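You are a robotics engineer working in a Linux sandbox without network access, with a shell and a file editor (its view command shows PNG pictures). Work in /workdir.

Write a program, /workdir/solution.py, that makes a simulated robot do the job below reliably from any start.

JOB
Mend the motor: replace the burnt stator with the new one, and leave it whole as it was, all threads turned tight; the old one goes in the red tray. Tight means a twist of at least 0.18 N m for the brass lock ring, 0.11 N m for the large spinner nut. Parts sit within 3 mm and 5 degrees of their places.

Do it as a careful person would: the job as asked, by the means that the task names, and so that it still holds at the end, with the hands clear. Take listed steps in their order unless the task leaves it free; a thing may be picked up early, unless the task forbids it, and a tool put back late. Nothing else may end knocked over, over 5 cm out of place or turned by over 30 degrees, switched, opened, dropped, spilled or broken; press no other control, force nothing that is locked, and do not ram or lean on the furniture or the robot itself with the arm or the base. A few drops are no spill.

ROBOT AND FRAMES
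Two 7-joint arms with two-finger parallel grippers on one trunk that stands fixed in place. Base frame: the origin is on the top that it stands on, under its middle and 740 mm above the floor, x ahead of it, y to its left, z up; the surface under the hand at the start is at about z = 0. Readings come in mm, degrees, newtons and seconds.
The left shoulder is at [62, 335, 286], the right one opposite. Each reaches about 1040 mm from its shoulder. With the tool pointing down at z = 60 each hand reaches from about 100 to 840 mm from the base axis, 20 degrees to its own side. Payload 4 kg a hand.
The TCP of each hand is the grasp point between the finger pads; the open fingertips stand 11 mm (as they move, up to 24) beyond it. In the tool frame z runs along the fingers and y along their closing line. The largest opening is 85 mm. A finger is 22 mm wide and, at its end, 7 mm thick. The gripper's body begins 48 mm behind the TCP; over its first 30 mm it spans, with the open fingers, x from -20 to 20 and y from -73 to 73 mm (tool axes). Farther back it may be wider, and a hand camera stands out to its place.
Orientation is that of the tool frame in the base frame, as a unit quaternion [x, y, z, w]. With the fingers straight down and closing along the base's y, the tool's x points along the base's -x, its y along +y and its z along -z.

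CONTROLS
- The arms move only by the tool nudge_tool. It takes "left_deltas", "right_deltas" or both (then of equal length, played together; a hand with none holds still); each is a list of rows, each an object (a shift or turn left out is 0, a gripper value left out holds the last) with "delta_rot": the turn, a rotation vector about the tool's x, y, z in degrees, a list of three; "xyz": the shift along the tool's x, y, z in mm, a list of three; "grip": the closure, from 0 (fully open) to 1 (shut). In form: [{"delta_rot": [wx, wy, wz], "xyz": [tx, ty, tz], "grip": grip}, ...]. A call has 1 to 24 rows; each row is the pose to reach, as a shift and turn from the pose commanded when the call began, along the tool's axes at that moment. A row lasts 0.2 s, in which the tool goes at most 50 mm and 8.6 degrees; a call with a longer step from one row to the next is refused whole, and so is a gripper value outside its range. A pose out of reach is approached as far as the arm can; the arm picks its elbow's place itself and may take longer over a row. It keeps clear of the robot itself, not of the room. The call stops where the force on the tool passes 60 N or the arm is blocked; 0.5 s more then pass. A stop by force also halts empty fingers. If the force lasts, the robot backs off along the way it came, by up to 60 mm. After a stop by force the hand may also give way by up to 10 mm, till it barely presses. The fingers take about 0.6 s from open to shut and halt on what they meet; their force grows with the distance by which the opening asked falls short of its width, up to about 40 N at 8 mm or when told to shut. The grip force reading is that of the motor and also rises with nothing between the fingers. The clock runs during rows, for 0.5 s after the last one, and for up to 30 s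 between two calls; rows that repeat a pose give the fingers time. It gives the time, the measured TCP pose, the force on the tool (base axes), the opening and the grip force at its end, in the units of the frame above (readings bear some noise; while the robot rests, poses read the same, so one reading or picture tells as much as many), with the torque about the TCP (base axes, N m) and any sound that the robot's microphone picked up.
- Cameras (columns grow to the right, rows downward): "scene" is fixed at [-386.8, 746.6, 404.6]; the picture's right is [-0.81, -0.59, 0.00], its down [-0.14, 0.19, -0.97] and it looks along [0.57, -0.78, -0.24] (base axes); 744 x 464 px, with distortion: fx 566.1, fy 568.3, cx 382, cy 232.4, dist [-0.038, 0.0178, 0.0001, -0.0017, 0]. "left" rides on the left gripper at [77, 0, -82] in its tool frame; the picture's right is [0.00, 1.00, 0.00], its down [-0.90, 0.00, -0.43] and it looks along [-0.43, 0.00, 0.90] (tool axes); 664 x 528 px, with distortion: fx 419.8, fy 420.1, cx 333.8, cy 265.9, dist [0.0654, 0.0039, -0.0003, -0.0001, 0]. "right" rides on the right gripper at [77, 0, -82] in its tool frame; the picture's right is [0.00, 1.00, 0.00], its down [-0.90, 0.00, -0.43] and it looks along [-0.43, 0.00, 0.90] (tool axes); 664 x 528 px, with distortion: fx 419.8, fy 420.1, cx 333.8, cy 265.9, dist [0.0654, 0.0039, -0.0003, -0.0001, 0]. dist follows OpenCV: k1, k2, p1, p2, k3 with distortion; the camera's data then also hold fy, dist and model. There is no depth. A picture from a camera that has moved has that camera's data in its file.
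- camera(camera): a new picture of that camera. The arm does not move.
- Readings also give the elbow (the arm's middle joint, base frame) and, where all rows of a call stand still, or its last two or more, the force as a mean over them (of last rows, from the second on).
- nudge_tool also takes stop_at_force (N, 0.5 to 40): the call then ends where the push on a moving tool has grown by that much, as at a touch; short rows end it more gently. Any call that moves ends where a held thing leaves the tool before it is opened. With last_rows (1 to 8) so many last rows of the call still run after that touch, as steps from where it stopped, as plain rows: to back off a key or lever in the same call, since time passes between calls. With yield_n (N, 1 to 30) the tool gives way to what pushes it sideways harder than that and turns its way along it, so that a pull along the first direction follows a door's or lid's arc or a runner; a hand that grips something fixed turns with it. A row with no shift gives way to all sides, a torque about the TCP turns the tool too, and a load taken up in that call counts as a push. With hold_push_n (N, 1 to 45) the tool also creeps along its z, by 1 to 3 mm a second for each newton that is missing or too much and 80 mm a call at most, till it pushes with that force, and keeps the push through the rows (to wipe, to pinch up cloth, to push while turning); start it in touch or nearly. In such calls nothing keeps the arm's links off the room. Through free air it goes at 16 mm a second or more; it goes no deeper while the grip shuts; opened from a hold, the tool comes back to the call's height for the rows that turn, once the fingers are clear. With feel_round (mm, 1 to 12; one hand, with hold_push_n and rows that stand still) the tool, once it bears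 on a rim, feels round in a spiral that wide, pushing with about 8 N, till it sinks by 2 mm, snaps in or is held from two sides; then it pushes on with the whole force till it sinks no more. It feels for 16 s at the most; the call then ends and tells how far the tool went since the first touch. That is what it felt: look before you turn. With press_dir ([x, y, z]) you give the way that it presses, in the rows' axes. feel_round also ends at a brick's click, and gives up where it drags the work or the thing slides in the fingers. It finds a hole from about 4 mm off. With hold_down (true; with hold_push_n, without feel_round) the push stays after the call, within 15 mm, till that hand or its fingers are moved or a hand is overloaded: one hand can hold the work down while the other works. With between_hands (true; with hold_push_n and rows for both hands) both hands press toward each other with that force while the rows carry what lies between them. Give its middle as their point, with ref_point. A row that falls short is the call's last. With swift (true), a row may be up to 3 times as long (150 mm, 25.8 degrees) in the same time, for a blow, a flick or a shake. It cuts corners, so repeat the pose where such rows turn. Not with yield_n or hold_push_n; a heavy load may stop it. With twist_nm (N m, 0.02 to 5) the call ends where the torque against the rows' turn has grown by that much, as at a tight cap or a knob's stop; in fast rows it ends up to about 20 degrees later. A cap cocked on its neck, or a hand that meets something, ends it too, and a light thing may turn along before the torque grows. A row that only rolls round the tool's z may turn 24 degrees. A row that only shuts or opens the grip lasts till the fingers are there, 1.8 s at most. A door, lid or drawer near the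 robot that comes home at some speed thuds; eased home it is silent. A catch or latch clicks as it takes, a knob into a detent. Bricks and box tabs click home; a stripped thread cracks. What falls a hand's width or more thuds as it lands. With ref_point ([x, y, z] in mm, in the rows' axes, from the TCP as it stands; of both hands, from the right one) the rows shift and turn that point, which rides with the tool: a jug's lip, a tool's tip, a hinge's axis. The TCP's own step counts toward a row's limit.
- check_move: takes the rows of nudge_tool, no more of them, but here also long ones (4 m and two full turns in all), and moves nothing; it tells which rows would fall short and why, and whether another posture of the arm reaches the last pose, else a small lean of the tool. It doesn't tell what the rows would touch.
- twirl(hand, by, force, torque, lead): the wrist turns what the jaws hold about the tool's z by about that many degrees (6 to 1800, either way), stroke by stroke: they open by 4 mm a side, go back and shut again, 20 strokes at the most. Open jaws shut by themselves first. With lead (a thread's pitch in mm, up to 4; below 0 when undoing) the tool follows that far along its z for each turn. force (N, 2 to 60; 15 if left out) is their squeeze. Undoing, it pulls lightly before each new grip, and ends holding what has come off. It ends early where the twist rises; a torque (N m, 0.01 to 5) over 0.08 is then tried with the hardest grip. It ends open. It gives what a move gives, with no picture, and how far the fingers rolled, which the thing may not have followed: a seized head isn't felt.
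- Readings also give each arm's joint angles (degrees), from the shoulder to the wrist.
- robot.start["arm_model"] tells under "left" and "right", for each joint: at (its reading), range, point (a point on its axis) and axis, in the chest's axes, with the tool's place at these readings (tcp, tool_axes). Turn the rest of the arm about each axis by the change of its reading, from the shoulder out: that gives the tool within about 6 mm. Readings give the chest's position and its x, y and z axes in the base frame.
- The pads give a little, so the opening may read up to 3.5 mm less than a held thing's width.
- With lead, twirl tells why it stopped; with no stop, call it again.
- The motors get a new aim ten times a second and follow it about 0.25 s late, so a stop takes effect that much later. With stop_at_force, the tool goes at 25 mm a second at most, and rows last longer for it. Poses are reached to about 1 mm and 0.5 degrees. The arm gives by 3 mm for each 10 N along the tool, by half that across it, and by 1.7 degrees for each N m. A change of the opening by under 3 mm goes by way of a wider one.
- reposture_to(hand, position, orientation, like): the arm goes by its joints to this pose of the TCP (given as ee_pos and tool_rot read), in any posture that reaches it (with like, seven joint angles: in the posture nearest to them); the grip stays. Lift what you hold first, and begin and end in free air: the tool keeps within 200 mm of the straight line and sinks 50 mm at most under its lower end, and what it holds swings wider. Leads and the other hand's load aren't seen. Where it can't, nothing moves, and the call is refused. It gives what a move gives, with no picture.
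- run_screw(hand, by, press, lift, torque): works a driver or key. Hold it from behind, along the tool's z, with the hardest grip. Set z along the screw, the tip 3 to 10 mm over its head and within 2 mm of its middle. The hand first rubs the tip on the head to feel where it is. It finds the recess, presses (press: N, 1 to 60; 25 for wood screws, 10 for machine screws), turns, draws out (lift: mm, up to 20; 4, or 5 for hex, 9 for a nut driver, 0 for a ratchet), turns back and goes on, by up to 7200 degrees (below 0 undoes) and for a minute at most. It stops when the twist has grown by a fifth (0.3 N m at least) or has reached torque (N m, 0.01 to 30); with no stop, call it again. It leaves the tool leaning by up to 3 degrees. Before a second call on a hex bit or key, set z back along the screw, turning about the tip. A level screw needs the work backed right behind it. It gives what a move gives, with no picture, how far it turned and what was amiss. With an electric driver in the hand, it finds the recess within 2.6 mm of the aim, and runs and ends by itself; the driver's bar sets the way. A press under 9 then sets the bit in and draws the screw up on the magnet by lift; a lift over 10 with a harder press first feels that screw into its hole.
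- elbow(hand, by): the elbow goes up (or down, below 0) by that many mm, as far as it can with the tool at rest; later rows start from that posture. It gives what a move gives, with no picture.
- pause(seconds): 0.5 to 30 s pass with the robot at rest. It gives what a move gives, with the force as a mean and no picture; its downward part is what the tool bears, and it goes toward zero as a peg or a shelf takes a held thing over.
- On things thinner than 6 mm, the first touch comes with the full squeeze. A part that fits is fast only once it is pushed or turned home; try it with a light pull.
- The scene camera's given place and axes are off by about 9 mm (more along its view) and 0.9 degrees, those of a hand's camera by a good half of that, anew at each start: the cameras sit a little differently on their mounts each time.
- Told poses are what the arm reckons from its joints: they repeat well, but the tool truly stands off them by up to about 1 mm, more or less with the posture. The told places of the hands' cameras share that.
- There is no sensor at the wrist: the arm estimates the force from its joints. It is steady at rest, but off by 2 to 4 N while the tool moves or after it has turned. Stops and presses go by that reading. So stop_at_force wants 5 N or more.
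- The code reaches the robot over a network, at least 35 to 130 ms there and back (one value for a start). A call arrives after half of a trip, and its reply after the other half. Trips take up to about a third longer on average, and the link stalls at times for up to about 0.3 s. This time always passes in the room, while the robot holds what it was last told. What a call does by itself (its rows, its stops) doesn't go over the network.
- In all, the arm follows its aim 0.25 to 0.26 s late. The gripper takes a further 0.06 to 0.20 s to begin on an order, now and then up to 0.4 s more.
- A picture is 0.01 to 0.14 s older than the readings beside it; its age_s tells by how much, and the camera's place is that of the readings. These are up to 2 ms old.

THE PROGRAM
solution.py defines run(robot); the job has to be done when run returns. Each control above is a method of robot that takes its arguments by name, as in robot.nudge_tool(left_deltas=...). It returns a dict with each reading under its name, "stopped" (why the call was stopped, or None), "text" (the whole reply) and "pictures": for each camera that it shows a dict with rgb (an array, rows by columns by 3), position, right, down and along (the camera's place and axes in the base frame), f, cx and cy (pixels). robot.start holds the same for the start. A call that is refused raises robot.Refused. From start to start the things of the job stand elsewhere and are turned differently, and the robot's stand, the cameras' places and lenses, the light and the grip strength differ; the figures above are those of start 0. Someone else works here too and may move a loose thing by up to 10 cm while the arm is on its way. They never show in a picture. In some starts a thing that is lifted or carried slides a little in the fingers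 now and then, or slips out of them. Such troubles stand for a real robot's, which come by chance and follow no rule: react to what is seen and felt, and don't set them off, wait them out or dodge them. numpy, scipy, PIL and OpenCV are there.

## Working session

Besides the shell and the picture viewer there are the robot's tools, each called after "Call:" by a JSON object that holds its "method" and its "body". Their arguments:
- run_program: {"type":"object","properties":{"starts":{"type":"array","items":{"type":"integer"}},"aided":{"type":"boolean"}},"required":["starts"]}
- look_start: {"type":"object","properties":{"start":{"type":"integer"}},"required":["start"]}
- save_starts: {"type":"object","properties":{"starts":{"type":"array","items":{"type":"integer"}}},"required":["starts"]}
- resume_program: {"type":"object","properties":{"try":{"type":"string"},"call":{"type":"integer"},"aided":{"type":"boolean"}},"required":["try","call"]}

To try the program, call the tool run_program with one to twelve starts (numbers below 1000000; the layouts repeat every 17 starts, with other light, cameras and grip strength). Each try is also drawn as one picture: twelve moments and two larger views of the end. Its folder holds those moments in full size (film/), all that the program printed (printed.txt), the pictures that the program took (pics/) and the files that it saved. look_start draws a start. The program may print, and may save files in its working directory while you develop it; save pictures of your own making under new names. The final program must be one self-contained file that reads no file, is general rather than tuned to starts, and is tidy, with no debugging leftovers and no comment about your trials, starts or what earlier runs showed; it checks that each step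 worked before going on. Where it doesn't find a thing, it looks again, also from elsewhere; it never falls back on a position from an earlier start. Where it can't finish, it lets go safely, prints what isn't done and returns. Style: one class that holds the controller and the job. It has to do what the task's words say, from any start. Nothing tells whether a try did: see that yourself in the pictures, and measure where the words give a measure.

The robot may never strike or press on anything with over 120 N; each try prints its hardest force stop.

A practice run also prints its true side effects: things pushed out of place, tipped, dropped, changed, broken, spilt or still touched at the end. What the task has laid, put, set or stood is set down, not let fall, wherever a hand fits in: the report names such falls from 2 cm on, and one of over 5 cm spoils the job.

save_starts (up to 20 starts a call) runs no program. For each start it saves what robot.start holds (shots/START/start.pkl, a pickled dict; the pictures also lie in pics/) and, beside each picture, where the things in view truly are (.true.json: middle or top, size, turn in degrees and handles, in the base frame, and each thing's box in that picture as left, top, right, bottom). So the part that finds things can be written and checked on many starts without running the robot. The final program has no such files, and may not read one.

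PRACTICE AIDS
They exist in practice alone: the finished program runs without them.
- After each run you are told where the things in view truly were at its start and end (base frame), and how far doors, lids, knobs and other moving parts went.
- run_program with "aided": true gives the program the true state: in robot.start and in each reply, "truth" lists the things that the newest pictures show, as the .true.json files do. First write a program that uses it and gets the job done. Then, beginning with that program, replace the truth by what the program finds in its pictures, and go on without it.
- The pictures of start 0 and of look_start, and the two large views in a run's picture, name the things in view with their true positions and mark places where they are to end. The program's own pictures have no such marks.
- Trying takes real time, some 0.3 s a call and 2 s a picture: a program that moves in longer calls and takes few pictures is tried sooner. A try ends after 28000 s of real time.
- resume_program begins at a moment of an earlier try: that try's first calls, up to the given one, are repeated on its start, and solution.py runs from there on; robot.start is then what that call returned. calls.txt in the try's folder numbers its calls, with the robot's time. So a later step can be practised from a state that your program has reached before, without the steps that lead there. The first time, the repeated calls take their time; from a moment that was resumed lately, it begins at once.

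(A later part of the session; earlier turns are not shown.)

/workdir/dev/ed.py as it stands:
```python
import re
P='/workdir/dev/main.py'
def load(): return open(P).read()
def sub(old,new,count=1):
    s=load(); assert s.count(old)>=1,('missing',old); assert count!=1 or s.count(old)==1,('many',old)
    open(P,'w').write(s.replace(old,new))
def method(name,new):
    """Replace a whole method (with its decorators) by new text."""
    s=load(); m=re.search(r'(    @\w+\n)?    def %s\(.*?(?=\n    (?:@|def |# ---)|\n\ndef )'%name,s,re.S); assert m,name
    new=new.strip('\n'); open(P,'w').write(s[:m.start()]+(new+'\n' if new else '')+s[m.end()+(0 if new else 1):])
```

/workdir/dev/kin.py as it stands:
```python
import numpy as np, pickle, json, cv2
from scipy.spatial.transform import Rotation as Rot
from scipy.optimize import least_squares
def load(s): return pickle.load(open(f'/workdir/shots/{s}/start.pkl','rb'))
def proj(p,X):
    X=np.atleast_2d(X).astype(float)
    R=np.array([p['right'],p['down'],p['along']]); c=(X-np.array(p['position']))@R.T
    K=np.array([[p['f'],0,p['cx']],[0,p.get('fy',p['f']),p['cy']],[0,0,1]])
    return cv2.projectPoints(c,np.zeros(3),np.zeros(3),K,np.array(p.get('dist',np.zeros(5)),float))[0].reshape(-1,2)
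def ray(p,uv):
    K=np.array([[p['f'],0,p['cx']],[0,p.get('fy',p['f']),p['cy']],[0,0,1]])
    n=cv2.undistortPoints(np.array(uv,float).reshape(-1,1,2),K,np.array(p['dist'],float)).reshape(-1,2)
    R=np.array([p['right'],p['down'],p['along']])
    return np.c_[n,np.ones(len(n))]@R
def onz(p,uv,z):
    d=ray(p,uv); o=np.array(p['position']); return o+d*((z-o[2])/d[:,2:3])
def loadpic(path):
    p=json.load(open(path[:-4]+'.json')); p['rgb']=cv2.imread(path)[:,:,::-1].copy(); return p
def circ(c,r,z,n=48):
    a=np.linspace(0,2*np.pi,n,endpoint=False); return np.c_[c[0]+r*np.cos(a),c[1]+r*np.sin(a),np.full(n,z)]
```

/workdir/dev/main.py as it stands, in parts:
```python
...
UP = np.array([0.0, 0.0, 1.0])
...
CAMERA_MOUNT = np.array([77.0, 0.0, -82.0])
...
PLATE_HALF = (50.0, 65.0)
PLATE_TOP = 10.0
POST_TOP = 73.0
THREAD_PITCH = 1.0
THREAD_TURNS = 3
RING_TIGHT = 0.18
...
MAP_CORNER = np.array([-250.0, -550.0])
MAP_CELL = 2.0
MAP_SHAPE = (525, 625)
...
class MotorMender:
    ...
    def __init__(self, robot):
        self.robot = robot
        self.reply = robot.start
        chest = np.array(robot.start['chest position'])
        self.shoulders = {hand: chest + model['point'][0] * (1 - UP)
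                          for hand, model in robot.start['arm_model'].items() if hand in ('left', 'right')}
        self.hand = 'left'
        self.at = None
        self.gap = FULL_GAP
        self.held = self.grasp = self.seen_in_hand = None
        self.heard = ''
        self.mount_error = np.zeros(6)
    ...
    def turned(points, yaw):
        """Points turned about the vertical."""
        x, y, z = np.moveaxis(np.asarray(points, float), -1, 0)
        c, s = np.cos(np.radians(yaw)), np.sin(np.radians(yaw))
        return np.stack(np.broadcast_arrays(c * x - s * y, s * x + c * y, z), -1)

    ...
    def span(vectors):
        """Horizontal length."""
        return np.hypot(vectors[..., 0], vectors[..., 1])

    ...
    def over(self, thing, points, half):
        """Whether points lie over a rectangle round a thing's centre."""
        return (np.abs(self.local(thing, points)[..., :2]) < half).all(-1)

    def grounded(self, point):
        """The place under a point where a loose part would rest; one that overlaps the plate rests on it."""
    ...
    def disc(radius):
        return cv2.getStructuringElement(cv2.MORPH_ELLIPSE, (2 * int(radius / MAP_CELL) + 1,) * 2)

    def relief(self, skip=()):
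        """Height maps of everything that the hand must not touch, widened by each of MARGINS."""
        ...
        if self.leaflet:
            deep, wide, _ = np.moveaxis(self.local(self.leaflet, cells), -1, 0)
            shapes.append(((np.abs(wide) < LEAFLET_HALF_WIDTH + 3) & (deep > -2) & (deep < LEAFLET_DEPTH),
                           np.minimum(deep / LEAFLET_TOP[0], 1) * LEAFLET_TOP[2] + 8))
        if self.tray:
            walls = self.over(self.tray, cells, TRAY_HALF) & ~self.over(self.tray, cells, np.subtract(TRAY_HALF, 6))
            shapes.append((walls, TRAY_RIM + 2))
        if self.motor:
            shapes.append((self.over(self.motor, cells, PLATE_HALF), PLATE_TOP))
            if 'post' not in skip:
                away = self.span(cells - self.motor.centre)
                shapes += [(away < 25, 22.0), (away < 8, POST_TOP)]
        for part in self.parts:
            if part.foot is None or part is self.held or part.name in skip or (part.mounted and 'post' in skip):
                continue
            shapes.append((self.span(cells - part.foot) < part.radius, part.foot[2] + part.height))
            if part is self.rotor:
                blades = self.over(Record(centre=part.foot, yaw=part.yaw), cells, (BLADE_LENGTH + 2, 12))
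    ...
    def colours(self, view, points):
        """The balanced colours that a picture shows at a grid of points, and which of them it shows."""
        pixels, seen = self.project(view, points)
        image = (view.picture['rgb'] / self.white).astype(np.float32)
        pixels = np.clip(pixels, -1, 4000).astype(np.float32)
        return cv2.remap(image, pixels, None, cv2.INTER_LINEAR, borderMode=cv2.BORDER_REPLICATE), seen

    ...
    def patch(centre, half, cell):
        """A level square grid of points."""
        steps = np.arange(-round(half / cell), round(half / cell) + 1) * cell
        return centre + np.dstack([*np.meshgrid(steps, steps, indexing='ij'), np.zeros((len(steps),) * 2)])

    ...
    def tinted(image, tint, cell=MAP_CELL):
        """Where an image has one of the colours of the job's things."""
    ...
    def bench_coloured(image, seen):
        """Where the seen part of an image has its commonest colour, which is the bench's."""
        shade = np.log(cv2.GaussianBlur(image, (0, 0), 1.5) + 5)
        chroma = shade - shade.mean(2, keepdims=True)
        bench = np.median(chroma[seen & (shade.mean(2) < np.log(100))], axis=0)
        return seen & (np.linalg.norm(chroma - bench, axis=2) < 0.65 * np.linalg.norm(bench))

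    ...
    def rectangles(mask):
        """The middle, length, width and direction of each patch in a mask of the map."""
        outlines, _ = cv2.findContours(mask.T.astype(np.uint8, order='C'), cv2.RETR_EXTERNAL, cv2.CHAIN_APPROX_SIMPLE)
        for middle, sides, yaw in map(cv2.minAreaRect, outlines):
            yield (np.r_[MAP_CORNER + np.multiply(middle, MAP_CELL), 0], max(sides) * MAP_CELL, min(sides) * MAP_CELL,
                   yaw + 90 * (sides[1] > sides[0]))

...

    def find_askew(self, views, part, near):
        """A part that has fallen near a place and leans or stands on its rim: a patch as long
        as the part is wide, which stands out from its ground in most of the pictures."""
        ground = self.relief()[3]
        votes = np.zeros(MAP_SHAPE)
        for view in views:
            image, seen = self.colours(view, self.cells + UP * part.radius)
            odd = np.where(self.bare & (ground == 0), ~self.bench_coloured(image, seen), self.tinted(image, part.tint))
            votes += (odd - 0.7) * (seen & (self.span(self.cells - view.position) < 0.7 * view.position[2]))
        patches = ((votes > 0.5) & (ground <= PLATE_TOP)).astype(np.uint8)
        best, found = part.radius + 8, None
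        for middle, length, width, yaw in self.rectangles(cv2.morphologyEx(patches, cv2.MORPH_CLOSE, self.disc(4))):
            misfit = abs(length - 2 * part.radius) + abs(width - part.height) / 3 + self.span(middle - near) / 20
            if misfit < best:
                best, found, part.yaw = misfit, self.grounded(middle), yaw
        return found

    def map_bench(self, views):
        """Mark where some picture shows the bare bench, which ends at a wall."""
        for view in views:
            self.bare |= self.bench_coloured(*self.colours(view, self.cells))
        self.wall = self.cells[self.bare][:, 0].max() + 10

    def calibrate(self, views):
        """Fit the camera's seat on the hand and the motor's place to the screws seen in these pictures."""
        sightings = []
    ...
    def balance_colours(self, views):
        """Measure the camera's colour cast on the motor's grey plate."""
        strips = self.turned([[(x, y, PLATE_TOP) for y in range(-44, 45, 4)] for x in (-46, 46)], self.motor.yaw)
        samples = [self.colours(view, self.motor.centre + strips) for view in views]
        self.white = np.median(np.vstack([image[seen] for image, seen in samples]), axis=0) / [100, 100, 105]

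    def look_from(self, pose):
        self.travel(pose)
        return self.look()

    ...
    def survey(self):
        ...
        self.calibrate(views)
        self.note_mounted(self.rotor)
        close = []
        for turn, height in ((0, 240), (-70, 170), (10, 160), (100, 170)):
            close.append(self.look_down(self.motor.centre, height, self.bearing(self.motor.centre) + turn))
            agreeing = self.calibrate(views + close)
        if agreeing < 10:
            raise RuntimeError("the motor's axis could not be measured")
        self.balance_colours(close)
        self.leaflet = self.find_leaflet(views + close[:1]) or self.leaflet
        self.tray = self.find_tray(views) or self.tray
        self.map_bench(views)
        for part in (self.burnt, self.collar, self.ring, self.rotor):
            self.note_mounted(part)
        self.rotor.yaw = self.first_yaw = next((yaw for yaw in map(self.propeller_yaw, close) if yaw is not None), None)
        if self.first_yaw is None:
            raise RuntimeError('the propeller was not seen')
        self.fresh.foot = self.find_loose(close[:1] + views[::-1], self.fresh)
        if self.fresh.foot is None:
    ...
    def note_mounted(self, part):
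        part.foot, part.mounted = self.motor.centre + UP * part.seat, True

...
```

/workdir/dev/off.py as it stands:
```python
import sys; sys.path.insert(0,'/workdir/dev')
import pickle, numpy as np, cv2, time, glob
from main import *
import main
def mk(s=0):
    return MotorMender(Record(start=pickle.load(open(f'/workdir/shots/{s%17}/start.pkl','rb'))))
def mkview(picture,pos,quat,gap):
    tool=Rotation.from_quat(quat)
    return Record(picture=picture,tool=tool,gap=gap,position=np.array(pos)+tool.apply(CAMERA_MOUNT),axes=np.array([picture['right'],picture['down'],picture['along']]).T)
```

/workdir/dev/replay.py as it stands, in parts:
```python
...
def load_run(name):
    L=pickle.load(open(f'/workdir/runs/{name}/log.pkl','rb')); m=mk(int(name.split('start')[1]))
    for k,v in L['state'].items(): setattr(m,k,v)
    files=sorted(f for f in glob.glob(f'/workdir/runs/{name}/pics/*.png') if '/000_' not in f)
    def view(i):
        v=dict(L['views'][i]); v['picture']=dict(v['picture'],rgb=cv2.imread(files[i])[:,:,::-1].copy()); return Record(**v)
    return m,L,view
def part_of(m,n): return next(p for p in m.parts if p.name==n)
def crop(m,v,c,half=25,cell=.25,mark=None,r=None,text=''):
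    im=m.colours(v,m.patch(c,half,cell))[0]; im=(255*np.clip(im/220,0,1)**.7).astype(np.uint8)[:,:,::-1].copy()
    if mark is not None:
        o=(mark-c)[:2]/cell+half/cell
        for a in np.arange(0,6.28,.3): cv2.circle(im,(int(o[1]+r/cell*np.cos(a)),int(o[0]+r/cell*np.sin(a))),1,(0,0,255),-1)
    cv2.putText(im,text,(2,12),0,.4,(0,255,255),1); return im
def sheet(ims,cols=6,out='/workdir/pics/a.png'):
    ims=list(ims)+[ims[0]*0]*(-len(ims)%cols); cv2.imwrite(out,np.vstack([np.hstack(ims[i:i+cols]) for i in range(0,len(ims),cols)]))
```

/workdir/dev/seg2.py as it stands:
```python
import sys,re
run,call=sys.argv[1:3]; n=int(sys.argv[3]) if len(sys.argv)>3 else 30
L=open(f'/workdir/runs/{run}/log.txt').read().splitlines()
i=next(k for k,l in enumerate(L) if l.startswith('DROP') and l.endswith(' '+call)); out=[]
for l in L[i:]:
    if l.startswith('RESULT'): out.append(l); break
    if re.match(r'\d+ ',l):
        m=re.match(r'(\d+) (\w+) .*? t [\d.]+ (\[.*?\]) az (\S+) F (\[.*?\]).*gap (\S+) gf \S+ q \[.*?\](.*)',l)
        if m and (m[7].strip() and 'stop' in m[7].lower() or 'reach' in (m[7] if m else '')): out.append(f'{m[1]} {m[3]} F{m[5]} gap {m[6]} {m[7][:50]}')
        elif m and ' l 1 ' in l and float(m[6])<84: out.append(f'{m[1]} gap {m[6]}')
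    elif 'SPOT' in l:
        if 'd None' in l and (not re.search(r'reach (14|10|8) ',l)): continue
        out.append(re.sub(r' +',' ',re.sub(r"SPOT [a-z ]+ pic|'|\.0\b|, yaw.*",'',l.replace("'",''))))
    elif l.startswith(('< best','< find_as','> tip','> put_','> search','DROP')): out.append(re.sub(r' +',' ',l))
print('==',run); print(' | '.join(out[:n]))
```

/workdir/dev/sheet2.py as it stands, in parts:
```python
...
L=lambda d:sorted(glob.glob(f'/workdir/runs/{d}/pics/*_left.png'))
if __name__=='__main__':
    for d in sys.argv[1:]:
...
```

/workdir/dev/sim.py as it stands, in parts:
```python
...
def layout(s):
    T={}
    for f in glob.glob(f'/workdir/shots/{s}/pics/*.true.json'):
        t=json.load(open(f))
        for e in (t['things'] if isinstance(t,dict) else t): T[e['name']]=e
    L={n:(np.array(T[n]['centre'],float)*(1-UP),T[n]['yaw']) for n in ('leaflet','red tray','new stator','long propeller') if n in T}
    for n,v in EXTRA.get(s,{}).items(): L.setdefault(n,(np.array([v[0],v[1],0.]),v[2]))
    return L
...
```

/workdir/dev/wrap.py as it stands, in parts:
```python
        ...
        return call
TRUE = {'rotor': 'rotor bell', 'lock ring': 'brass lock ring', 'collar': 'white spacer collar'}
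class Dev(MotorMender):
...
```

```bash
cd /workdir/dev; export OMP_NUM_THREADS=1; cat replay.py; grep -E "^(15[4-9]|16[0-8]) " ../runs/041_start4/log.txt | cut -c1-330; for a in "3 177 40" "7 141 14" "8 143 14" "9 389 24" "8 185 50" "9 454 40"; do set -- $a; python3 seg2.py 041_start$1 $2 $3; done
```

```text
from off import *
from kin import loadpic
np.set_printoptions(precision=1,suppress=True,linewidth=220)
def load_run(name):
    L=pickle.load(open(f'/workdir/runs/{name}/log.pkl','rb')); m=mk(int(name.split('start')[1]))
    for k,v in L['state'].items(): setattr(m,k,v)
    files=sorted(f for f in glob.glob(f'/workdir/runs/{name}/pics/*.png') if '/000_' not in f)
    def view(i):
        v=dict(L['views'][i]); v['picture']=dict(v['picture'],rgb=cv2.imread(files[i])[:,:,::-1].copy()); return Record(**v)
    return m,L,view
def part_of(m,n): return next(p for p in m.parts if p.name==n)
def crop(m,v,c,half=25,cell=.25,mark=None,r=None,text=''):
    im=m.colours(v,m.patch(c,half,cell))[0]; im=(255*np.clip(im/220,0,1)**.7).astype(np.uint8)[:,:,::-1].copy()
    if mark is not None:
        o=(mark-c)[:2]/cell+half/cell
        for a in np.arange(0,6.28,.3): cv2.circle(im,(int(o[1]+r/cell*np.cos(a)),int(o[0]+r/cell*np.sin(a))),1,(0,0,255),-1)
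    cv2.putText(im,text,(2,12),0,.4,(0,255,255),1); return im
def sheet(ims,cols=6,out='/workdir/pics/a.png'):
    ims=list(ims)+[ims[0]*0]*(-len(ims)%cols); cv2.imwrite(out,np.vstack([np.hstack(ims[i:i+cols]) for i in range(0,len(ims),cols)]))
154 camera pic 27
155 nudge l 1  t 285.3 [299.9, -199.7, 380.4] az 0.1 F [-2.2, 0.3, 0.1] Tz -0.16 gap 33.6 gf 0.1 q [61, 38, -32, 45, 35, 99, -81]
156 nudge l 4  t 286.9 [267.4, -172.6, 317.1] az -14.0 F [-0.9, 1.3, -0.2] Tz 0.09 gap 33.6 gf 0.0 q [51, 34, -40, 66, 30, 85, -74]
157 nudge l 7  t 288.9 [206.6, -109.4, 183.3] az -50.6 F [-0.7, 0.1, 0.6] Tz 0.25 gap 33.6 gf 0.1 q [40, 37, -51, 93, 32, 64, -49]
158 nudge l 5  t 290.5 [161.2, -45.9, 120.7] az -60.3 F [-1.4, -0.7, -1.8] Tz -0.21 gap 33.6 gf 0.0 q [40, 40, -52, 107, 35, 57, -48]
159 elbow l 0 {'by': 300} t 292.3 [161.3, -46.3, 120.7] az -60.3 F [-2.5, 0.4, -1.2] Tz 0.0 gap 33.6 gf 0.0 q [56, 31, -25, 108, 14, 50, -28] left hand out of reach, approached as far as the arm can: row 1
160 camera pic 28
161 nudge l 6  t 294.2 [161.6, -45.4, 48.0] az -60.3 F [-0.9, 0.8, 0.9] Tz 0.2 gap 33.6 gf 0.0 q [60, 39, -21, 111, 19, 38, -32]
162 nudge l 7 {'stop_at_force': 12} t 296.3 [161.2, -45.4, 35.2] az -60.2 F [0.9, 0.4, -0.3] Tz -0.05 gap 33.6 gf 0.1 q [60, 40, -20, 112, 20, 36, -32]
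163 nudge l 1  t 297.5 [158.3, -46.8, 35.7] az -60.6 F [-3.6, -0.1, 0.7] Tz -0.51 gap 23.1 gf 35.2 q [60, 40, -20, 111, 19, 37, -32]
164 camera pic 29
165 nudge l 4  t 299.1 [158.3, -46.8, 35.7] az -60.7 F [-0.6, -15.8, -53.0] Tz -0.11 gap 23.1 gf 34.6 q [60, 40, -20, 111, 19, 37, -32]
166 nudge l 6  t 301.8 [159.2, -52.3, 37.1] az -61.3 F [-1.4, 1.6, -0.5] Tz -0.07 gap 23.5 gf 34.9 q [62, 48, -20, 96, 16, 57, -29] stops so far: 1 stopped in row 6 (left hand): the arm was blocked (hand on something outside); the commanded pose is now the measured one
167 nudge l 3  t 303.0 [159.4, -48.9, 38.1] az -61.5 F [-0.4, -0.6, -2.0] Tz -0.38 gap 23.1 gf 34.8 q [59, 43, -21, 106, 17, 44, -28] stops so far: 2, the hardest at 62 N stopped in row 3 (left hand): the force on the tool passed its limit at 62 N (the readings are from after the stop); the commanded pose is now the measured one
168 elbow l 0 {'by': 300} t 304.2 [159.6, -49.1, 38.1] az -61.5 F [-1.4, -0.8, -0.6] Tz -0.14 gap 23.1 gf 35.1 q [64, 42, -14, 106, 10, 43, -21] left hand out of reach, approached as far as the arm can: row 1 stops so far: 2, the hardest at 62 N
== 041_start3
DROP new stator [158.8 -28.2 144.4 -74.1 -0.1] call 177 | > search new stator  | < best_pose [158.8 -28.2 200. -74.6 0. ] | < best_pose [158.8 -28.2 200. 15.4 0. ] | < best_pose [ 158.8 -28.2 280. -154.6 0. ] | < find_askew [-83. -58. 0.] | < best_pose [-83.1 -72.4 26.2 -90.2 -40. ] | 206 gap 53.9 | 211 [5.8, -83.3, 174.9] F[2.2, 0.2, 1.4] gap 53.9  left hand out of reach, approached as far as the  | 217 gap 0.0 | 218 gap 54.5 | < best_pose [-83.1 -72.4 26.2 -90.2 -40. ] |  39 exp [-83. -58. 0.] reach 14 d None true ([181, -31, 30], 2, tilt, 90 | > search new stator  | < best_pose [ 3.4 -108.3 240. -210.2 0. ] | < best_pose [ 3.4 -108.3 240. -210.2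 0. ] | < best_pose [ 15.4 -75.7 320. -190.2 0. ] | < find_askew [-39.2 164.6 0. ] | < best_pose [ -43.2 157.9 26. -120.9 -10. ] | 252 gap 48.4 | 257 [-43.3, 158.6, 111.2] F[-0.7, -0.1, 1.6] gap 48.4  left hand out of reach, approached as far as the  | 261 gap 0.0 | 262 gap 54.5 | < best_pose [ -45.1 159.8 26.8 -140.9 -20. ] |  51 exp [-39.2 164.6 0. ] reach 14 d None true ([181, -31, 30], 2, tilt, 90 | > search new stator  | < best_pose [ -39.2 164.6 200. -120.9 0. ] | < best_pose [-39.2 164.6 200. -30.9 0. ] | < best_pose [ -39.2 164.6 280. -200.9 0. ] | 285 [350.0, 379.7, 380.6] F[-1.6, 0.4, -2.7] gap 85.3  left hand out of reach, approached as far as the  | < find_askew [-83. -58. 0.] | < best_pose [-83.1 -72.4 26.2 -90.2 -40. ] | 297 gap 54.5 | 302 [80.7, -65.1, 175.1] F[-0.5, 0.3, -1.8] gap 54.5  left hand out of reach, approached as far as the  | 308 gap 0.0 | 309 gap 53.9 | < best_pose [-83.1 -72.4 26.2 -90.2 -40. ] |  63 exp [-83. -58. 0.] reach 14 d None true ([181, -31, 30], 2, tilt, 90 | > search new stator  | < best_pose [ 3.4 -108.3 240. -210.2 0. ]
== 041_start7
DROP collar [133. -33.5 142.6 -81.2 0. ] call 141 | > search collar  | < best_pose [133. -33.5 200. -78.6 0. ] | < best_pose [133. -33.5 200. 11.4 0. ] | < best_pose [ 133. -33.5 280. -158.6 0. ] |  24 exp [ 160.5 -153.3 0. ] reach 400 d [ 0.5 178.1] true ([97, -29, 12], -5, tilt, 90 |  24 exp [161. 24.8 10. ] reach 10 d None true ([97, -29, 12], -5, tilt, 90 | < find_askew [ 96.6 -26.8 0. ] | RESULT FAIL collar 28 there is no room to grip the collar
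== 041_start8
DROP collar [144.7 -22.1 145.1 -71.8 -0.1] call 143 | > search collar  | < best_pose [144.7 -22.1 200. -76.5 0. ] | < best_pose [144.7 -22.1 200. 13.5 0. ] | < best_pose [ 144.7 -22.1 280. -156.5 0. ] | < find_askew [202. -1. 10.] | RESULT FAIL collar 28 there is no room to grip the collar
== 041_start9
DROP collar [ 116.8 32.3 149.9 -103. -0.1] call 389 | > search collar  | < best_pose [116.8 32.3 200. -79.2 0. ] | < best_pose [116.8 32.3 200. 10.8 0. ] | < best_pose [ 116.8 32.3 280. -159.2 0. ] |  65 exp [109.6 50. 57. ] reach 3 d [-0.1 2.1] true ([129, -6, 22], 5, tilt, 90 | < best_pose [ 109.6 50. 81.8 -110. 0. ] | 402 gap 39.6 | 407 gap 13.3 | 408 gap 38.9 | > search collar  | < best_pose [109.6 50. 200. -80. 0. ] | < best_pose [109.6 50. 200. 10. 0. ] | < best_pose [ 109.6 50. 280. -160. 0. ] | 423 [290.6, 109.6, 379.9] F[-0.9, 0.3, -0.5] gap 85.1  left hand out of reach, approached as far as the  | 427 [350.7, 379.6, 379.2] F[-0.6, 0.8, -1.5] gap 85.1  left hand out of reach, approached as far as the  | < find_askew [151. 53. 10.] | RESULT FAIL collar 49 there is no room to grip the collar
== 041_start8
DROP new stator [155.5 -16.8 144.4 -72.1 -0.1] call 185 | > search new stator  | < best_pose [155.5 -16.8 200. -74.6 0. ] | 189 [155.6, -16.9, 200.0] F[0.4, 1.0, -1.8] gap 85.2  left hand out of reach, approached as far as the  |  33 exp [158.9 -0.2 39. ] reach 3 d [-0.3 -0.4] true ([80, -95, 20], -3, tilt, 90 | < best_pose [158.9 -0.2 63.4 -73.3 0. ] | 191 gap 54.3 | 195 gap 38.7 |  34 exp [158.9 -0.2 39. ] reach 8 d [ 0.1 -1.1] true ([80, -95, 20], -3, tilt, 90 | > put_aside | < best_pose [ 102. -150.1 24.7 -133.3 -0.1] | 200 gap 54.0 |  35 exp [ 102. -150. 0.] reach 14 d None true ([80, -95, 20], -3, tilt, 90 | > search new stator  | < best_pose [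 101.9 -150.2 200. -85. 0. ] | < best_pose [ 101.9 -150.2 200. 5. 0. ] | < best_pose [ 101.9 -150.2 280. -165. 0. ] | < find_askew [ 79. -94. 0.] | < best_pose [ 79. -94. 24.4 2.6 0. ] | 231 gap 54.0 | 238 gap 18.0 |  47 exp [ 79. -94. 0.] reach 8 d [-1.3 -1.1] true ([80, -94, 20], -5, tilt, 90 | > put_aside | < best_pose [ 101.9 -134.3 25.3 32.6 -0.2] | 242 [101.2, -135.0, 43.2] F[-1.1, -0.6, 0.5] gap 18.0  stopped in row 5 (left hand): the force on the to | 243 [101.4, -135.0, 43.2] F[0.4, 0.9, 0.5] gap 18.0  stopped in row 3 (left hand): the force on the to | 244 gap 54.3 | > tip_over new stator |  48 exp [ 117.6 -158.4 0. ] reach 14 d None true ([114, -152, 37], 13, tilt, 90 | > search new stator  | < best_pose [ 123.9 -168.9 200. -82.7 0. ] | 251 [123.2, -169.0, 199.9] F[1.8, 0.7, -0.2] gap 85.2  left hand out of reach, approached as far as the  | < best_pose [ 123.9 -168.9 200. 7.3 0. ] | < best_pose [ 123.9 -168.9 280. -162.7 0. ] | < find_askew [ 105. -150. 0.] | < best_pose [ 105. -150. 24.4 25.4 0. ] | 277 gap 54.3 | 283 gap 39.6 |  60 exp [ 105. -150. 0.] reach 8 d [-3.5 -0.4] true ([114, -152, 38], 14, tilt, 90 | > put_aside | < best_pose [ 101.8 -149.5 24.5 25.4 0. ] | 288 gap 54.0 |  61 exp [ 102. -150. 0.] reach 14 d None true ([111, -151, 38], 14, tilt, 90 | > search new stator  | < best_pose [ 101.8 -149.3 200. -85. 0. ] | 294 [101.2, -149.7, 200.0] F[-0.6, 2.5, -2.1] gap 84.9  left hand out of reach, approached as far as the  | < best_pose [ 101.8 -149.3 200. 5. 0. ] | < best_pose [ 101.8 -149.3 280. -165. 0. ] | < find_askew [ 102. -149. 0.] | < best_pose [ 102. -149. 24.4 25. 0. ]
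== 041_start9
DROP new stator [118.1 41.1 147.2 -88.1 0.1] call 454 | > search new stator  | < best_pose [118.1 41.1 200. -78.6 0. ] |  78 exp [109.6 50. 39. ] reach 3 d [-0. -0.2] true ([244, 11, 19], -5, tilt, 90 | < best_pose [109.6 50. 63.4 10. 0. ] | 459 gap 54.4 | 463 gap 39.2 |  79 exp [109.6 50. 39. ] reach 8 d [ 0.2 -0.2] true ([244, 11, 19], -5, tilt, 90 | > put_aside | < best_pose [ 117.9 -133.9 24.3 10. -0. ] | 467 [117.7, -133.8, 46.2] F[-1.5, -0.6, 2.0] gap 38.5  stopped in row 3 (left hand): the force on the to | 468 gap 54.0 |  80 exp [ 118. -134. 0.] reach 14 d None true ([244, 11, 19], -5, tilt, 90 | > search new stator  | < best_pose [ 117.9 -134. 200. -82.9 0. ] | < best_pose [ 117.9 -134. 200. 7.1 0. ] | < best_pose [ 117.9 -134. 280. -162.9 0. ] | < find_askew [ 96.1 -151.6 0. ] | < best_pose [ 96.1 -151.6 24.4 -55.7 0. ] | 499 gap 54.0 | 502 [96.3, -151.6, 109.4] F[-1.1, -0.7, 0.1] gap 54.0  left hand out of reach, approached as far as the  | 505 [95.7, -152.4, 43.7] F[-1.2, 1.5, 0.0] gap 54.0  stopped in row 6 (left hand): the force on the to | 506 [96.2, -152.3, 43.7] F[-1.0, -1.1, 1.3] gap 54.0  stopped in row 5 (left hand): the force on the to | < best_pose [ 96.1 -151.6 24.4 -55.7 0. ] | 511 [96.7, -152.6, 43.4] F[-0.3, -0.3, -1.0] gap 54.0  stopped in row 5 (left hand): the force on the to | 512 [95.9, -152.5, 43.1] F[-0.2, 0.0, 1.9] gap 54.0  stopped in row 4 (left hand): the force on the to | < best_pose [ 96.1 -151.6 24.4 -55.7 0. ] | 517 [95.9, -152.3, 43.5] F[0.3, -0.8, 0.0] gap 54.0  stopped in row 6 (left hand): the force on the to | 518 [96.1, -152.2, 43.6] F[-1.5, 0.2, 1.1] gap 54.0  stopped in row 5 (left hand): the force on the to | < best_pose [ 96.1 -151.6 24.4 -55.7 0. ] | 523 [96.0, -152.4, 43.8] F[0.6, 0.0, -0.2] gap 54.0  stopped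 in row 6 (left hand): the force on the to | 524 [96.3, -152.5, 43.9] F[-0.4, -0.6, 0.5] gap 54.0  stopped in row 5 (left hand): the force on the to | < best_pose [ 96.1 -151.6 24.4 -55.7 0. ] | 529 [96.3, -152.3, 43.2] F[-1.7, -0.7, -0.1] gap 54.0  stopped in row 5 (left hand): the force on the to | 530 [96.1, -152.2, 42.8] F[-1.3, 0.0, 1.6] gap 54.0  stopped in row 4 (left hand): the force on the to | < best_pose [ 96.1 -151.6 24.4 -55.7 0. ] | 535 [96.1, -152.7, 43.5] F[-0.3, -0.3, 0.0] gap 54.0  stopped in row 5 (left hand): the force on the to | 536 [96.2, -152.4, 43.0] F[-1.9, -0.6, 2.2] gap 54.0  stopped in row 5 (left hand): the force on the to | < best_pose [ 96.1 -151.6 24.4 -55.7 0. ] | 541 [95.9, -152.9, 43.3] F[-0.9, -0.4, -0.1] gap 54.0  stopped in row 5 (left hand): the force on the to
```

```bash
cd /workdir/dev; export OMP_NUM_THREADS=1; cat > t28.py <<'E'
from replay import *
m,L,view=load_run('041_start2')
ims=[]
for i in (4,5,6,48,49):
    for z in (18,):
        ims.append(crop(m,view(i),m.motor.centre+[0,-40,z],half=40,cell=.25,text=f'{i} z{z}'))
        for k in range(0,321,40): cv2.line(ims[-1],(k,315),(k,320),(0,255,255)); cv2.line(ims[-1],(0,k),(5,k),(0,255,255))
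m,L,view=load_run('041_start3')
for i in (29,30,31,32,39): ims.append(crop(m,view(i),np.array([-83,-58,20.]) if i>31 else np.array([181,-31,30.]),half=40,cell=.25,text=f'{i}'))
sheet(ims,5)
E
python3 t28.py; time python3 mc.py | cut -c1-150
```

```text
0 The motor is mended.roto[198.  26.] lock[ 166. -230.] coll[ 230. -198.] 
1 The motor is mended.roto[166.  58.] lock[  54. -150.] coll[ 166. -230.] 
2 The motor is mended.roto[262. -86.] lock[  54. -150.] coll[ 150. -230.] 
3 The motor is mended.roto[262. -22.] lock[ 182. -118.] coll[ 102. -118.] 
4 The motor is mended.roto[262. -22.] lock[ 166. -118.] coll[246. 138.] 
5 The motor is mended.roto[262. -86.] lock[  54. -150.] coll[ 166. -214.] 
6 The motor is mended.roto[214. -38.] lock[ 118. -166.] coll[  38. -166.] grip the new stator:14 tilt -10; fit the new stator:14 tilt -10
7 The motor is mended.roto[ 166. -118.] lock[214. 106.] coll[  86. -150.] 
8 The motor is mended.roto[ 182. -118.] lock[230. 122.] coll[ 102. -150.] 
9 The motor is mended.roto[182. -70.] lock[  86. -134.] coll[  22. -150.] grip the new stator:14 tilt -10; fit the new stator:14 tilt -10
10 The motor is mended.roto[198.  26.] lock[  54. -150.] coll[ 214. -230.] 
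11 The motor is mended.roto[214. -22.] lock[ 150. -102.] coll[ 102. -166.] 
12 The motor is mended.roto[278.  -6.] lock[ 166. -118.] coll[ 230. -118.] 
13 The motor is mended.roto[134.  74.] lock[ 102. -214.] coll[278. 170.] set the burnt stator down:14 tilt -6; grip the new stator:14 tilt -10; fit th
   rotor [ 86. 154.] there is no room to grip the rotor
   rotor [104. 157.] there is no room to grip the rotor
14 The motor is mended.roto[ 262. -214.] lock[182. -70.] coll[ 198. -326.] 
15 The motor is mended.roto[ 262. -134.] lock[ 166. -230.] coll[198.  26.] 
16 The motor is mended.roto[150. -86.] lock[  22. -134.] coll[ 182. -230.] 
[(('collar', 1), 170), (('lock ring', 1), 170), (('new stator', 1), 170), (('rotor', 0), 2), (('rotor', 1), 168)]
real	8m52.094s
user	16m37.018s
sys	0m8.958s
```

View /workdir/pics/a.png

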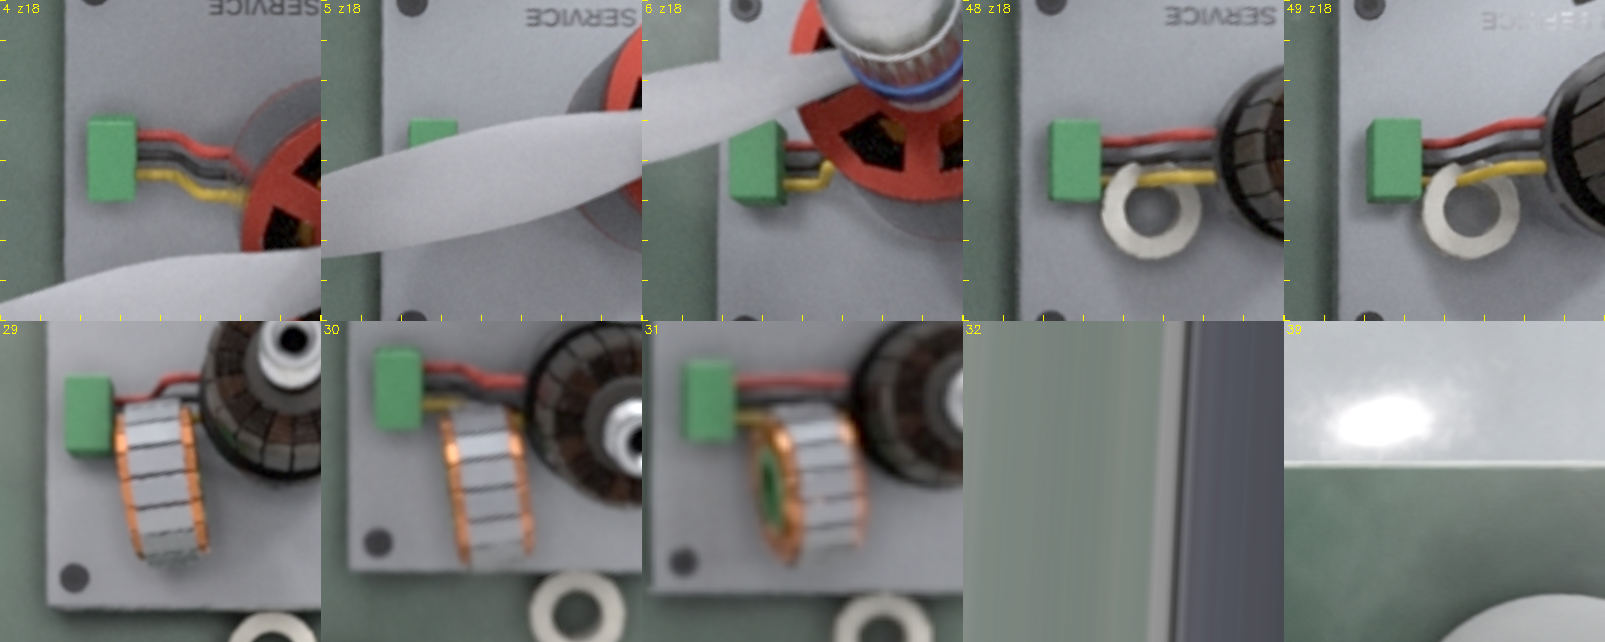

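```bash
cd /workdir/dev; export OMP_NUM_THREADS=1; cat > t29.py <<'E'
"""Offline test of find_askew on logged searches."""
from replay import *
import re,os
NAMES={'rotor':'rotor bell','lock ring':'brass lock ring','collar':'white spacer collar','burnt stator':'burnt stator','new stator':'new stator'}
def cases(pattern):
    for f in sorted(glob.glob(f'/workdir/runs/{pattern}*/log.txt')):
        if not os.path.exists(f[:-3]+'pkl'): continue
        L=open(f).read().splitlines(); out=[]; seen=set()
        for i,l in enumerate(L):
            if l.startswith('> find_askew'):
                pics=[int(x.split()[-1]) for x in L[:i] if ' camera pic ' in x][-10:]
                out.append((l[13:].strip(),pics))
        if out: yield f.split('/')[-2],out
def job(a):
    run,cs=a; m,L,view=load_run(run); res=[]; done=set()
    n=3 if np.linalg.norm(L['views'][3]['position'][:2]-m.motor.centre[:2])<150 and L['views'][3]['position'][2]<430 else 7
    if hasattr(m,'find_terminal'): m.find_terminal([view(i) for i in range(n,n+4)])
    m.map_bench([view(i) for i in range(n)])
    for name,pics in cs:
        T={}
        for v in L['views'][:pics[-1]+1]: T.update({k:e for k,e in v['truth'].items() if 'centre' in e})
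        now={}
        for v in L['views'][pics[0]:pics[-1]+1]: now.update(v['truth'])
        part=part_of(m,name); t=now.get(NAMES[name])
        if not t: continue
        key=(name,*np.round(np.array(t['centre'])/15))
        if key in done or t['centre'][2]>33: continue
        done.add(key)
        for p in m.parts:
            e=T.get(NAMES[p.name]); p.foot=None; p.mounted=False
            if p is part: continue
            if e is None or (m.span(np.array(e['centre'])-m.motor.centre)<5): m.note_mounted(p)
            else: p.foot=m.grounded(np.array(e['centre']))
        m.rotor.yaw=T['long propeller']['yaw']
        views=[view(i) for i in pics]; near=views[0].position-views[0].tool.apply(CAMERA_MOUNT)
        r=m.find_askew(views,part,near*(1-UP)); c=np.array(t['centre'])
        err=999 if r is None else m.span(r-c)
        res.append((err,f"{run} {name} pic {pics[0]} rel {c-m.motor.centre} tilt {t['tilt']} -> {None if r is None else r-m.motor.centre} yaw {part.yaw:.0f} err {err:.0f}"))
    return res
if __name__=='__main__':
    from multiprocessing import Pool
    cv2.setNumThreads(0)
    with Pool(2) as P: R=sum(P.map(job,[c for p in sys.argv[1:] for c in cases(p)],1),[])
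    for e,l in R:
        if e>4: print(l)
    E=np.array([e for e,_ in R]); print(len(E),'cases; <=4:',(E<=4).sum(),'<=8:',(E<=8).sum())
E
time python3 t29.py 03 04
```

```text
041_start1 new stator pic 48 rel [-10.2  43.1  30. ] tilt 90 -> [-244.2   42.1    0. ] yaw 90 err 234
041_start3 new stator pic 28 rel [ 20.2 -31.5  30. ] tilt 90 -> [-243.8  -58.5    0. ] yaw 90 err 265
041_start4 lock ring pic 18 rel [ -8.2 -32.5  22. ] tilt 90 -> [ -4.2 -36.5  10. ] yaw 135 err 6
041_start6 new stator pic 75 rel [-3616.1 -3412.9  -720. ] tilt 90 -> [-71.6 -62.7   0. ] yaw 33 err 4877
041_start7 new stator pic 69 rel [-87.1 -16.5   9. ] tilt 0 -> [-76.  -25.3   0. ] yaw 51 err 14
041_start8 collar pic 21 rel [-109.9 -205.8   12. ] tilt 90 -> [43.1 -0.8 10. ] yaw 90 err 256
041_start9 collar pic 66 rel [ 19.4 -56.   22. ] tilt 90 -> [  50.9 -125.4    0. ] yaw 52 err 76
041_start9 new stator pic 81 rel [134.4 -39.   19. ] tilt 90 -> [  68.  -158.6    0. ] yaw 111 err 137
32 cases; <=4: 24 <=8: 25
real	0m28.876s
user	0m48.668s
sys	0m4.020s
```

```bash
cd /workdir/dev; export OMP_NUM_THREADS=1; python3 - <<'E'
from ed import *
sub('''PLATE_TOP = 10.0
''','''PLATE_TOP = 10.0
TERMINAL = np.array([0.0, -52.0, 18.0])
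TERMINAL_HALF = (10.0, 6.0)
''')
sub('''            shapes.append((self.over(self.motor, cells, PLATE_HALF), PLATE_TOP))
''','''            terminal = self.over(self.motor, cells - self.turned(TERMINAL, self.motor.yaw), TERMINAL_HALF)
            shapes += [(self.over(self.motor, cells, PLATE_HALF), PLATE_TOP), (terminal, TERMINAL[2])]
''')
sub('''    def look_from(self, pose):
''','''    def find_terminal(self, views):
        """Tell the plate's two ends apart by the green terminal block."""
        yaws = self.motor.yaw + np.array([0, 180])
        ends = self.motor.centre + self.turned(self.patch(TERMINAL, 4, 2).reshape(-1, 3), yaws[:, None])
        samples = [self.colours(view, ends) for view in views]
        self.motor.yaw = yaws[np.argmax(sum((image @ [-1, 2, -1] * seen).sum(1) for image, seen in samples))]

    def look_from(self, pose):
''')
sub('''        self.balance_colours(close)
''','''        self.balance_colours(close)
        self.find_terminal(close)
''')
method('find_askew','''
    def find_askew(self, views, part, near):
        """A part that has fallen near a place and leans or stands on its rim: a patch as long
        as the part is wide, which stands out from its ground in most of the pictures."""
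        ground = self.relief()
        bench = ndimage.distance_transform_edt(ndimage.binary_fill_holes(self.bare | (ground[3] > 0))) * MAP_CELL > 14
        plate = self.over(self.motor, self.cells, np.add(PLATE_HALF, 10))
        wires = self.over(self.motor, self.cells - self.turned(TERMINAL / 2, self.motor.yaw), (8, 26))
        points = self.cells + UP * (part.radius + PLATE_TOP / 2 * plate[..., None])
        votes = np.zeros(MAP_SHAPE)
        for view in views:
            image, seen = self.colours(view, points)
            odd = np.where(plate | (ground[3] == 0), ~self.bench_coloured(image, seen), self.tinted(image, part.tint))
            if (grey := seen & (ground[0] == PLATE_TOP)).any():
                odd &= ~plate | (np.abs(np.log((image + 5) / (np.median(image[grey], axis=0) + 5))).max(2) > 0.12)
            votes += (odd - 0.7) * (seen & (self.span(self.cells - view.position) < 0.7 * view.position[2]))
        patches = ((votes > 0.25) & bench & ~wires & (ground[1] <= PLATE_TOP)).astype(np.uint8)
        self.dbg = votes, patches
        best, found = part.radius + 8, None
        for middle, length, width, yaw in self.rectangles(cv2.morphologyEx(patches, cv2.MORPH_CLOSE, self.disc(4))):
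            misfit = abs(length - 2 * part.radius) + abs(width - part.height) / 3 + self.span(middle - near) / 20
            if misfit < best:
                best, found, part.yaw = misfit, self.grounded(middle), yaw
        return found
''')
s=open('t29.py').read()
s=s.replace("        res.append((err,","""        v,p=m.dbg; im=np.dstack([p*255,np.clip(v*60+100,0,255),p*255]).astype(np.uint8).copy(); i,j=((c[:2]-MAP_CORNER)/2).astype(int).clip(50,470)
        im=cv2.resize(im[i-50:i+50,j-50:j+50],None,fx=2,fy=2,interpolation=0); cv2.putText(im,f'{run[:3]}_{run[9:]} {name[:4]} {err:.0f}',(2,12),0,.45,(0,255,255),1)
        res.append((err,im,""").replace("for e,l in R","for e,_,l in R").replace("for e,_ in R]","for e,_,_ in R]")+"    sheet([r[1] for r in R],8)\n"
open('t29.py','w').write(s)
E
python3 t29.py 03 04
```

```text
033_start10 lock ring pic 38 rel [  65.9 -114.6   12. ] tilt 90 -> [ 14.6 -29.1  10. ] yaw 70 err 100
041_start1 new stator pic 48 rel [-10.2  43.1  30. ] tilt 90 -> None yaw 0 err 999
041_start3 new stator pic 28 rel [ 20.2 -31.5  30. ] tilt 90 -> [-200.1  162.6    0. ] yaw 72 err 294
041_start4 lock ring pic 18 rel [ -8.2 -32.5  22. ] tilt 90 -> [-12.6 -32.5  10. ] yaw 124 err 4
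041_start6 new stator pic 75 rel [-3616.1 -3412.9  -720. ] tilt 90 -> [ 43.5 -39.8  10. ] yaw 51 err 4977
041_start7 collar pic 21 rel [-64.1 -28.5  12. ] tilt 90 -> [ 14.4 -28.6  10. ] yaw 67 err 78
041_start7 lock ring pic 51 rel [ 83.9 124.5  12. ] tilt 90 -> [ 14.4 -28.1  10. ] yaw 69 err 168
041_start7 new stator pic 69 rel [-87.1 -16.5   9. ] tilt 0 -> [-76.8 -24.3   0. ] yaw 52 err 13
041_start8 collar pic 21 rel [-109.9 -205.8   12. ] tilt 90 -> [-36.9 -13.8  10. ] yaw -90 err 205
041_start9 collar pic 66 rel [ 19.4 -56.   22. ] tilt 90 -> [  50.9 -125.4    0. ] yaw 52 err 76
041_start9 new stator pic 81 rel [134.4 -39.   19. ] tilt 90 -> [  67.3 -157.4    0. ] yaw 112 err 136
32 cases; <=4: 21 <=8: 22
```

View /workdir/pics/a.png

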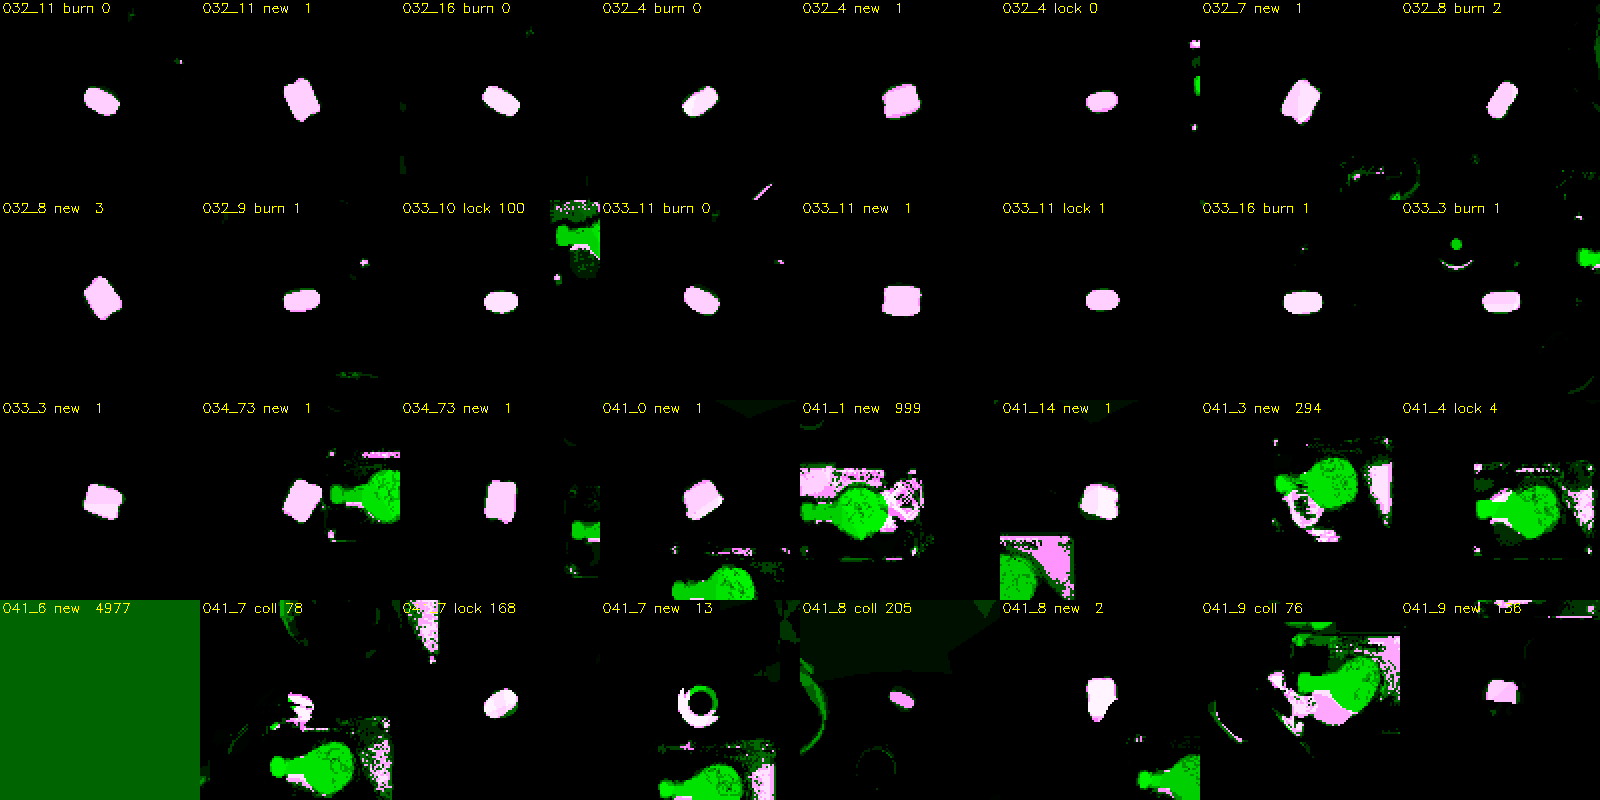

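```bash
cd /workdir/dev; export OMP_NUM_THREADS=1; python3 - <<'E'
from ed import *
method('find_askew','''
    def find_askew(self, views, part, near):
        """A part that has fallen near a place and leans or stands on its rim: a patch as long
        as the part is wide, which stands out from its ground in most of the pictures."""
        ground = self.relief()
        inland = ndimage.distance_transform_edt(ndimage.binary_fill_holes(self.bare | (ground[3] > 0))) * MAP_CELL > 14
        points = self.cells + UP * (part.radius + PLATE_TOP * self.over(self.motor, self.cells, PLATE_HALF)[..., None])
        votes = np.zeros(MAP_SHAPE)
        for view in views:
            image, seen = self.colours(view, points)
            odd = np.where(self.bare & (ground[3] == 0), ~self.bench_coloured(image, seen),
                           self.tinted(image, part.tint))
            votes += (odd - 0.7) * (seen & (self.span(self.cells - view.position) < 0.7 * view.position[2]))
        patches = ((votes > 0.5) & inland & (ground[0] <= PLATE_TOP)).astype(np.uint8)
        patches = cv2.morphologyEx(patches, cv2.MORPH_CLOSE, self.disc(part.height / 2 + 2))
        self.dbg = votes, patches
        best, found = part.radius + 8, None
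        for middle, length, width, yaw in self.rectangles(patches):
            misfit = abs(length - 2 * part.radius) + abs(width - part.height - 4) / 2 + self.span(middle - near) / 30
            if misfit < best:
                best, found, part.yaw = misfit, self.grounded(middle), yaw
        return found
''')
E
python3 t29.py 03 04
```

```text
041_start1 new stator pic 48 rel [-10.2  43.1  30. ] tilt 90 -> [151.3 339.    0. ] yaw 121 err 337
041_start3 new stator pic 28 rel [ 20.2 -31.5  30. ] tilt 90 -> None yaw 0 err 999
041_start6 new stator pic 75 rel [-3616.1 -3412.9  -720. ] tilt 90 -> [-162.1  148.3    0. ] yaw 98 err 4961
041_start7 new stator pic 69 rel [-87.1 -16.5   9. ] tilt 0 -> [-77.3 -23.8   0. ] yaw 53 err 12
041_start9 collar pic 66 rel [ 19.4 -56.   22. ] tilt 90 -> [  50.9 -125.4    0. ] yaw 52 err 76
041_start9 new stator pic 81 rel [134.4 -39.   19. ] tilt 90 -> [  68.  -158.6    0. ] yaw 111 err 137
32 cases; <=4: 26 <=8: 26
```

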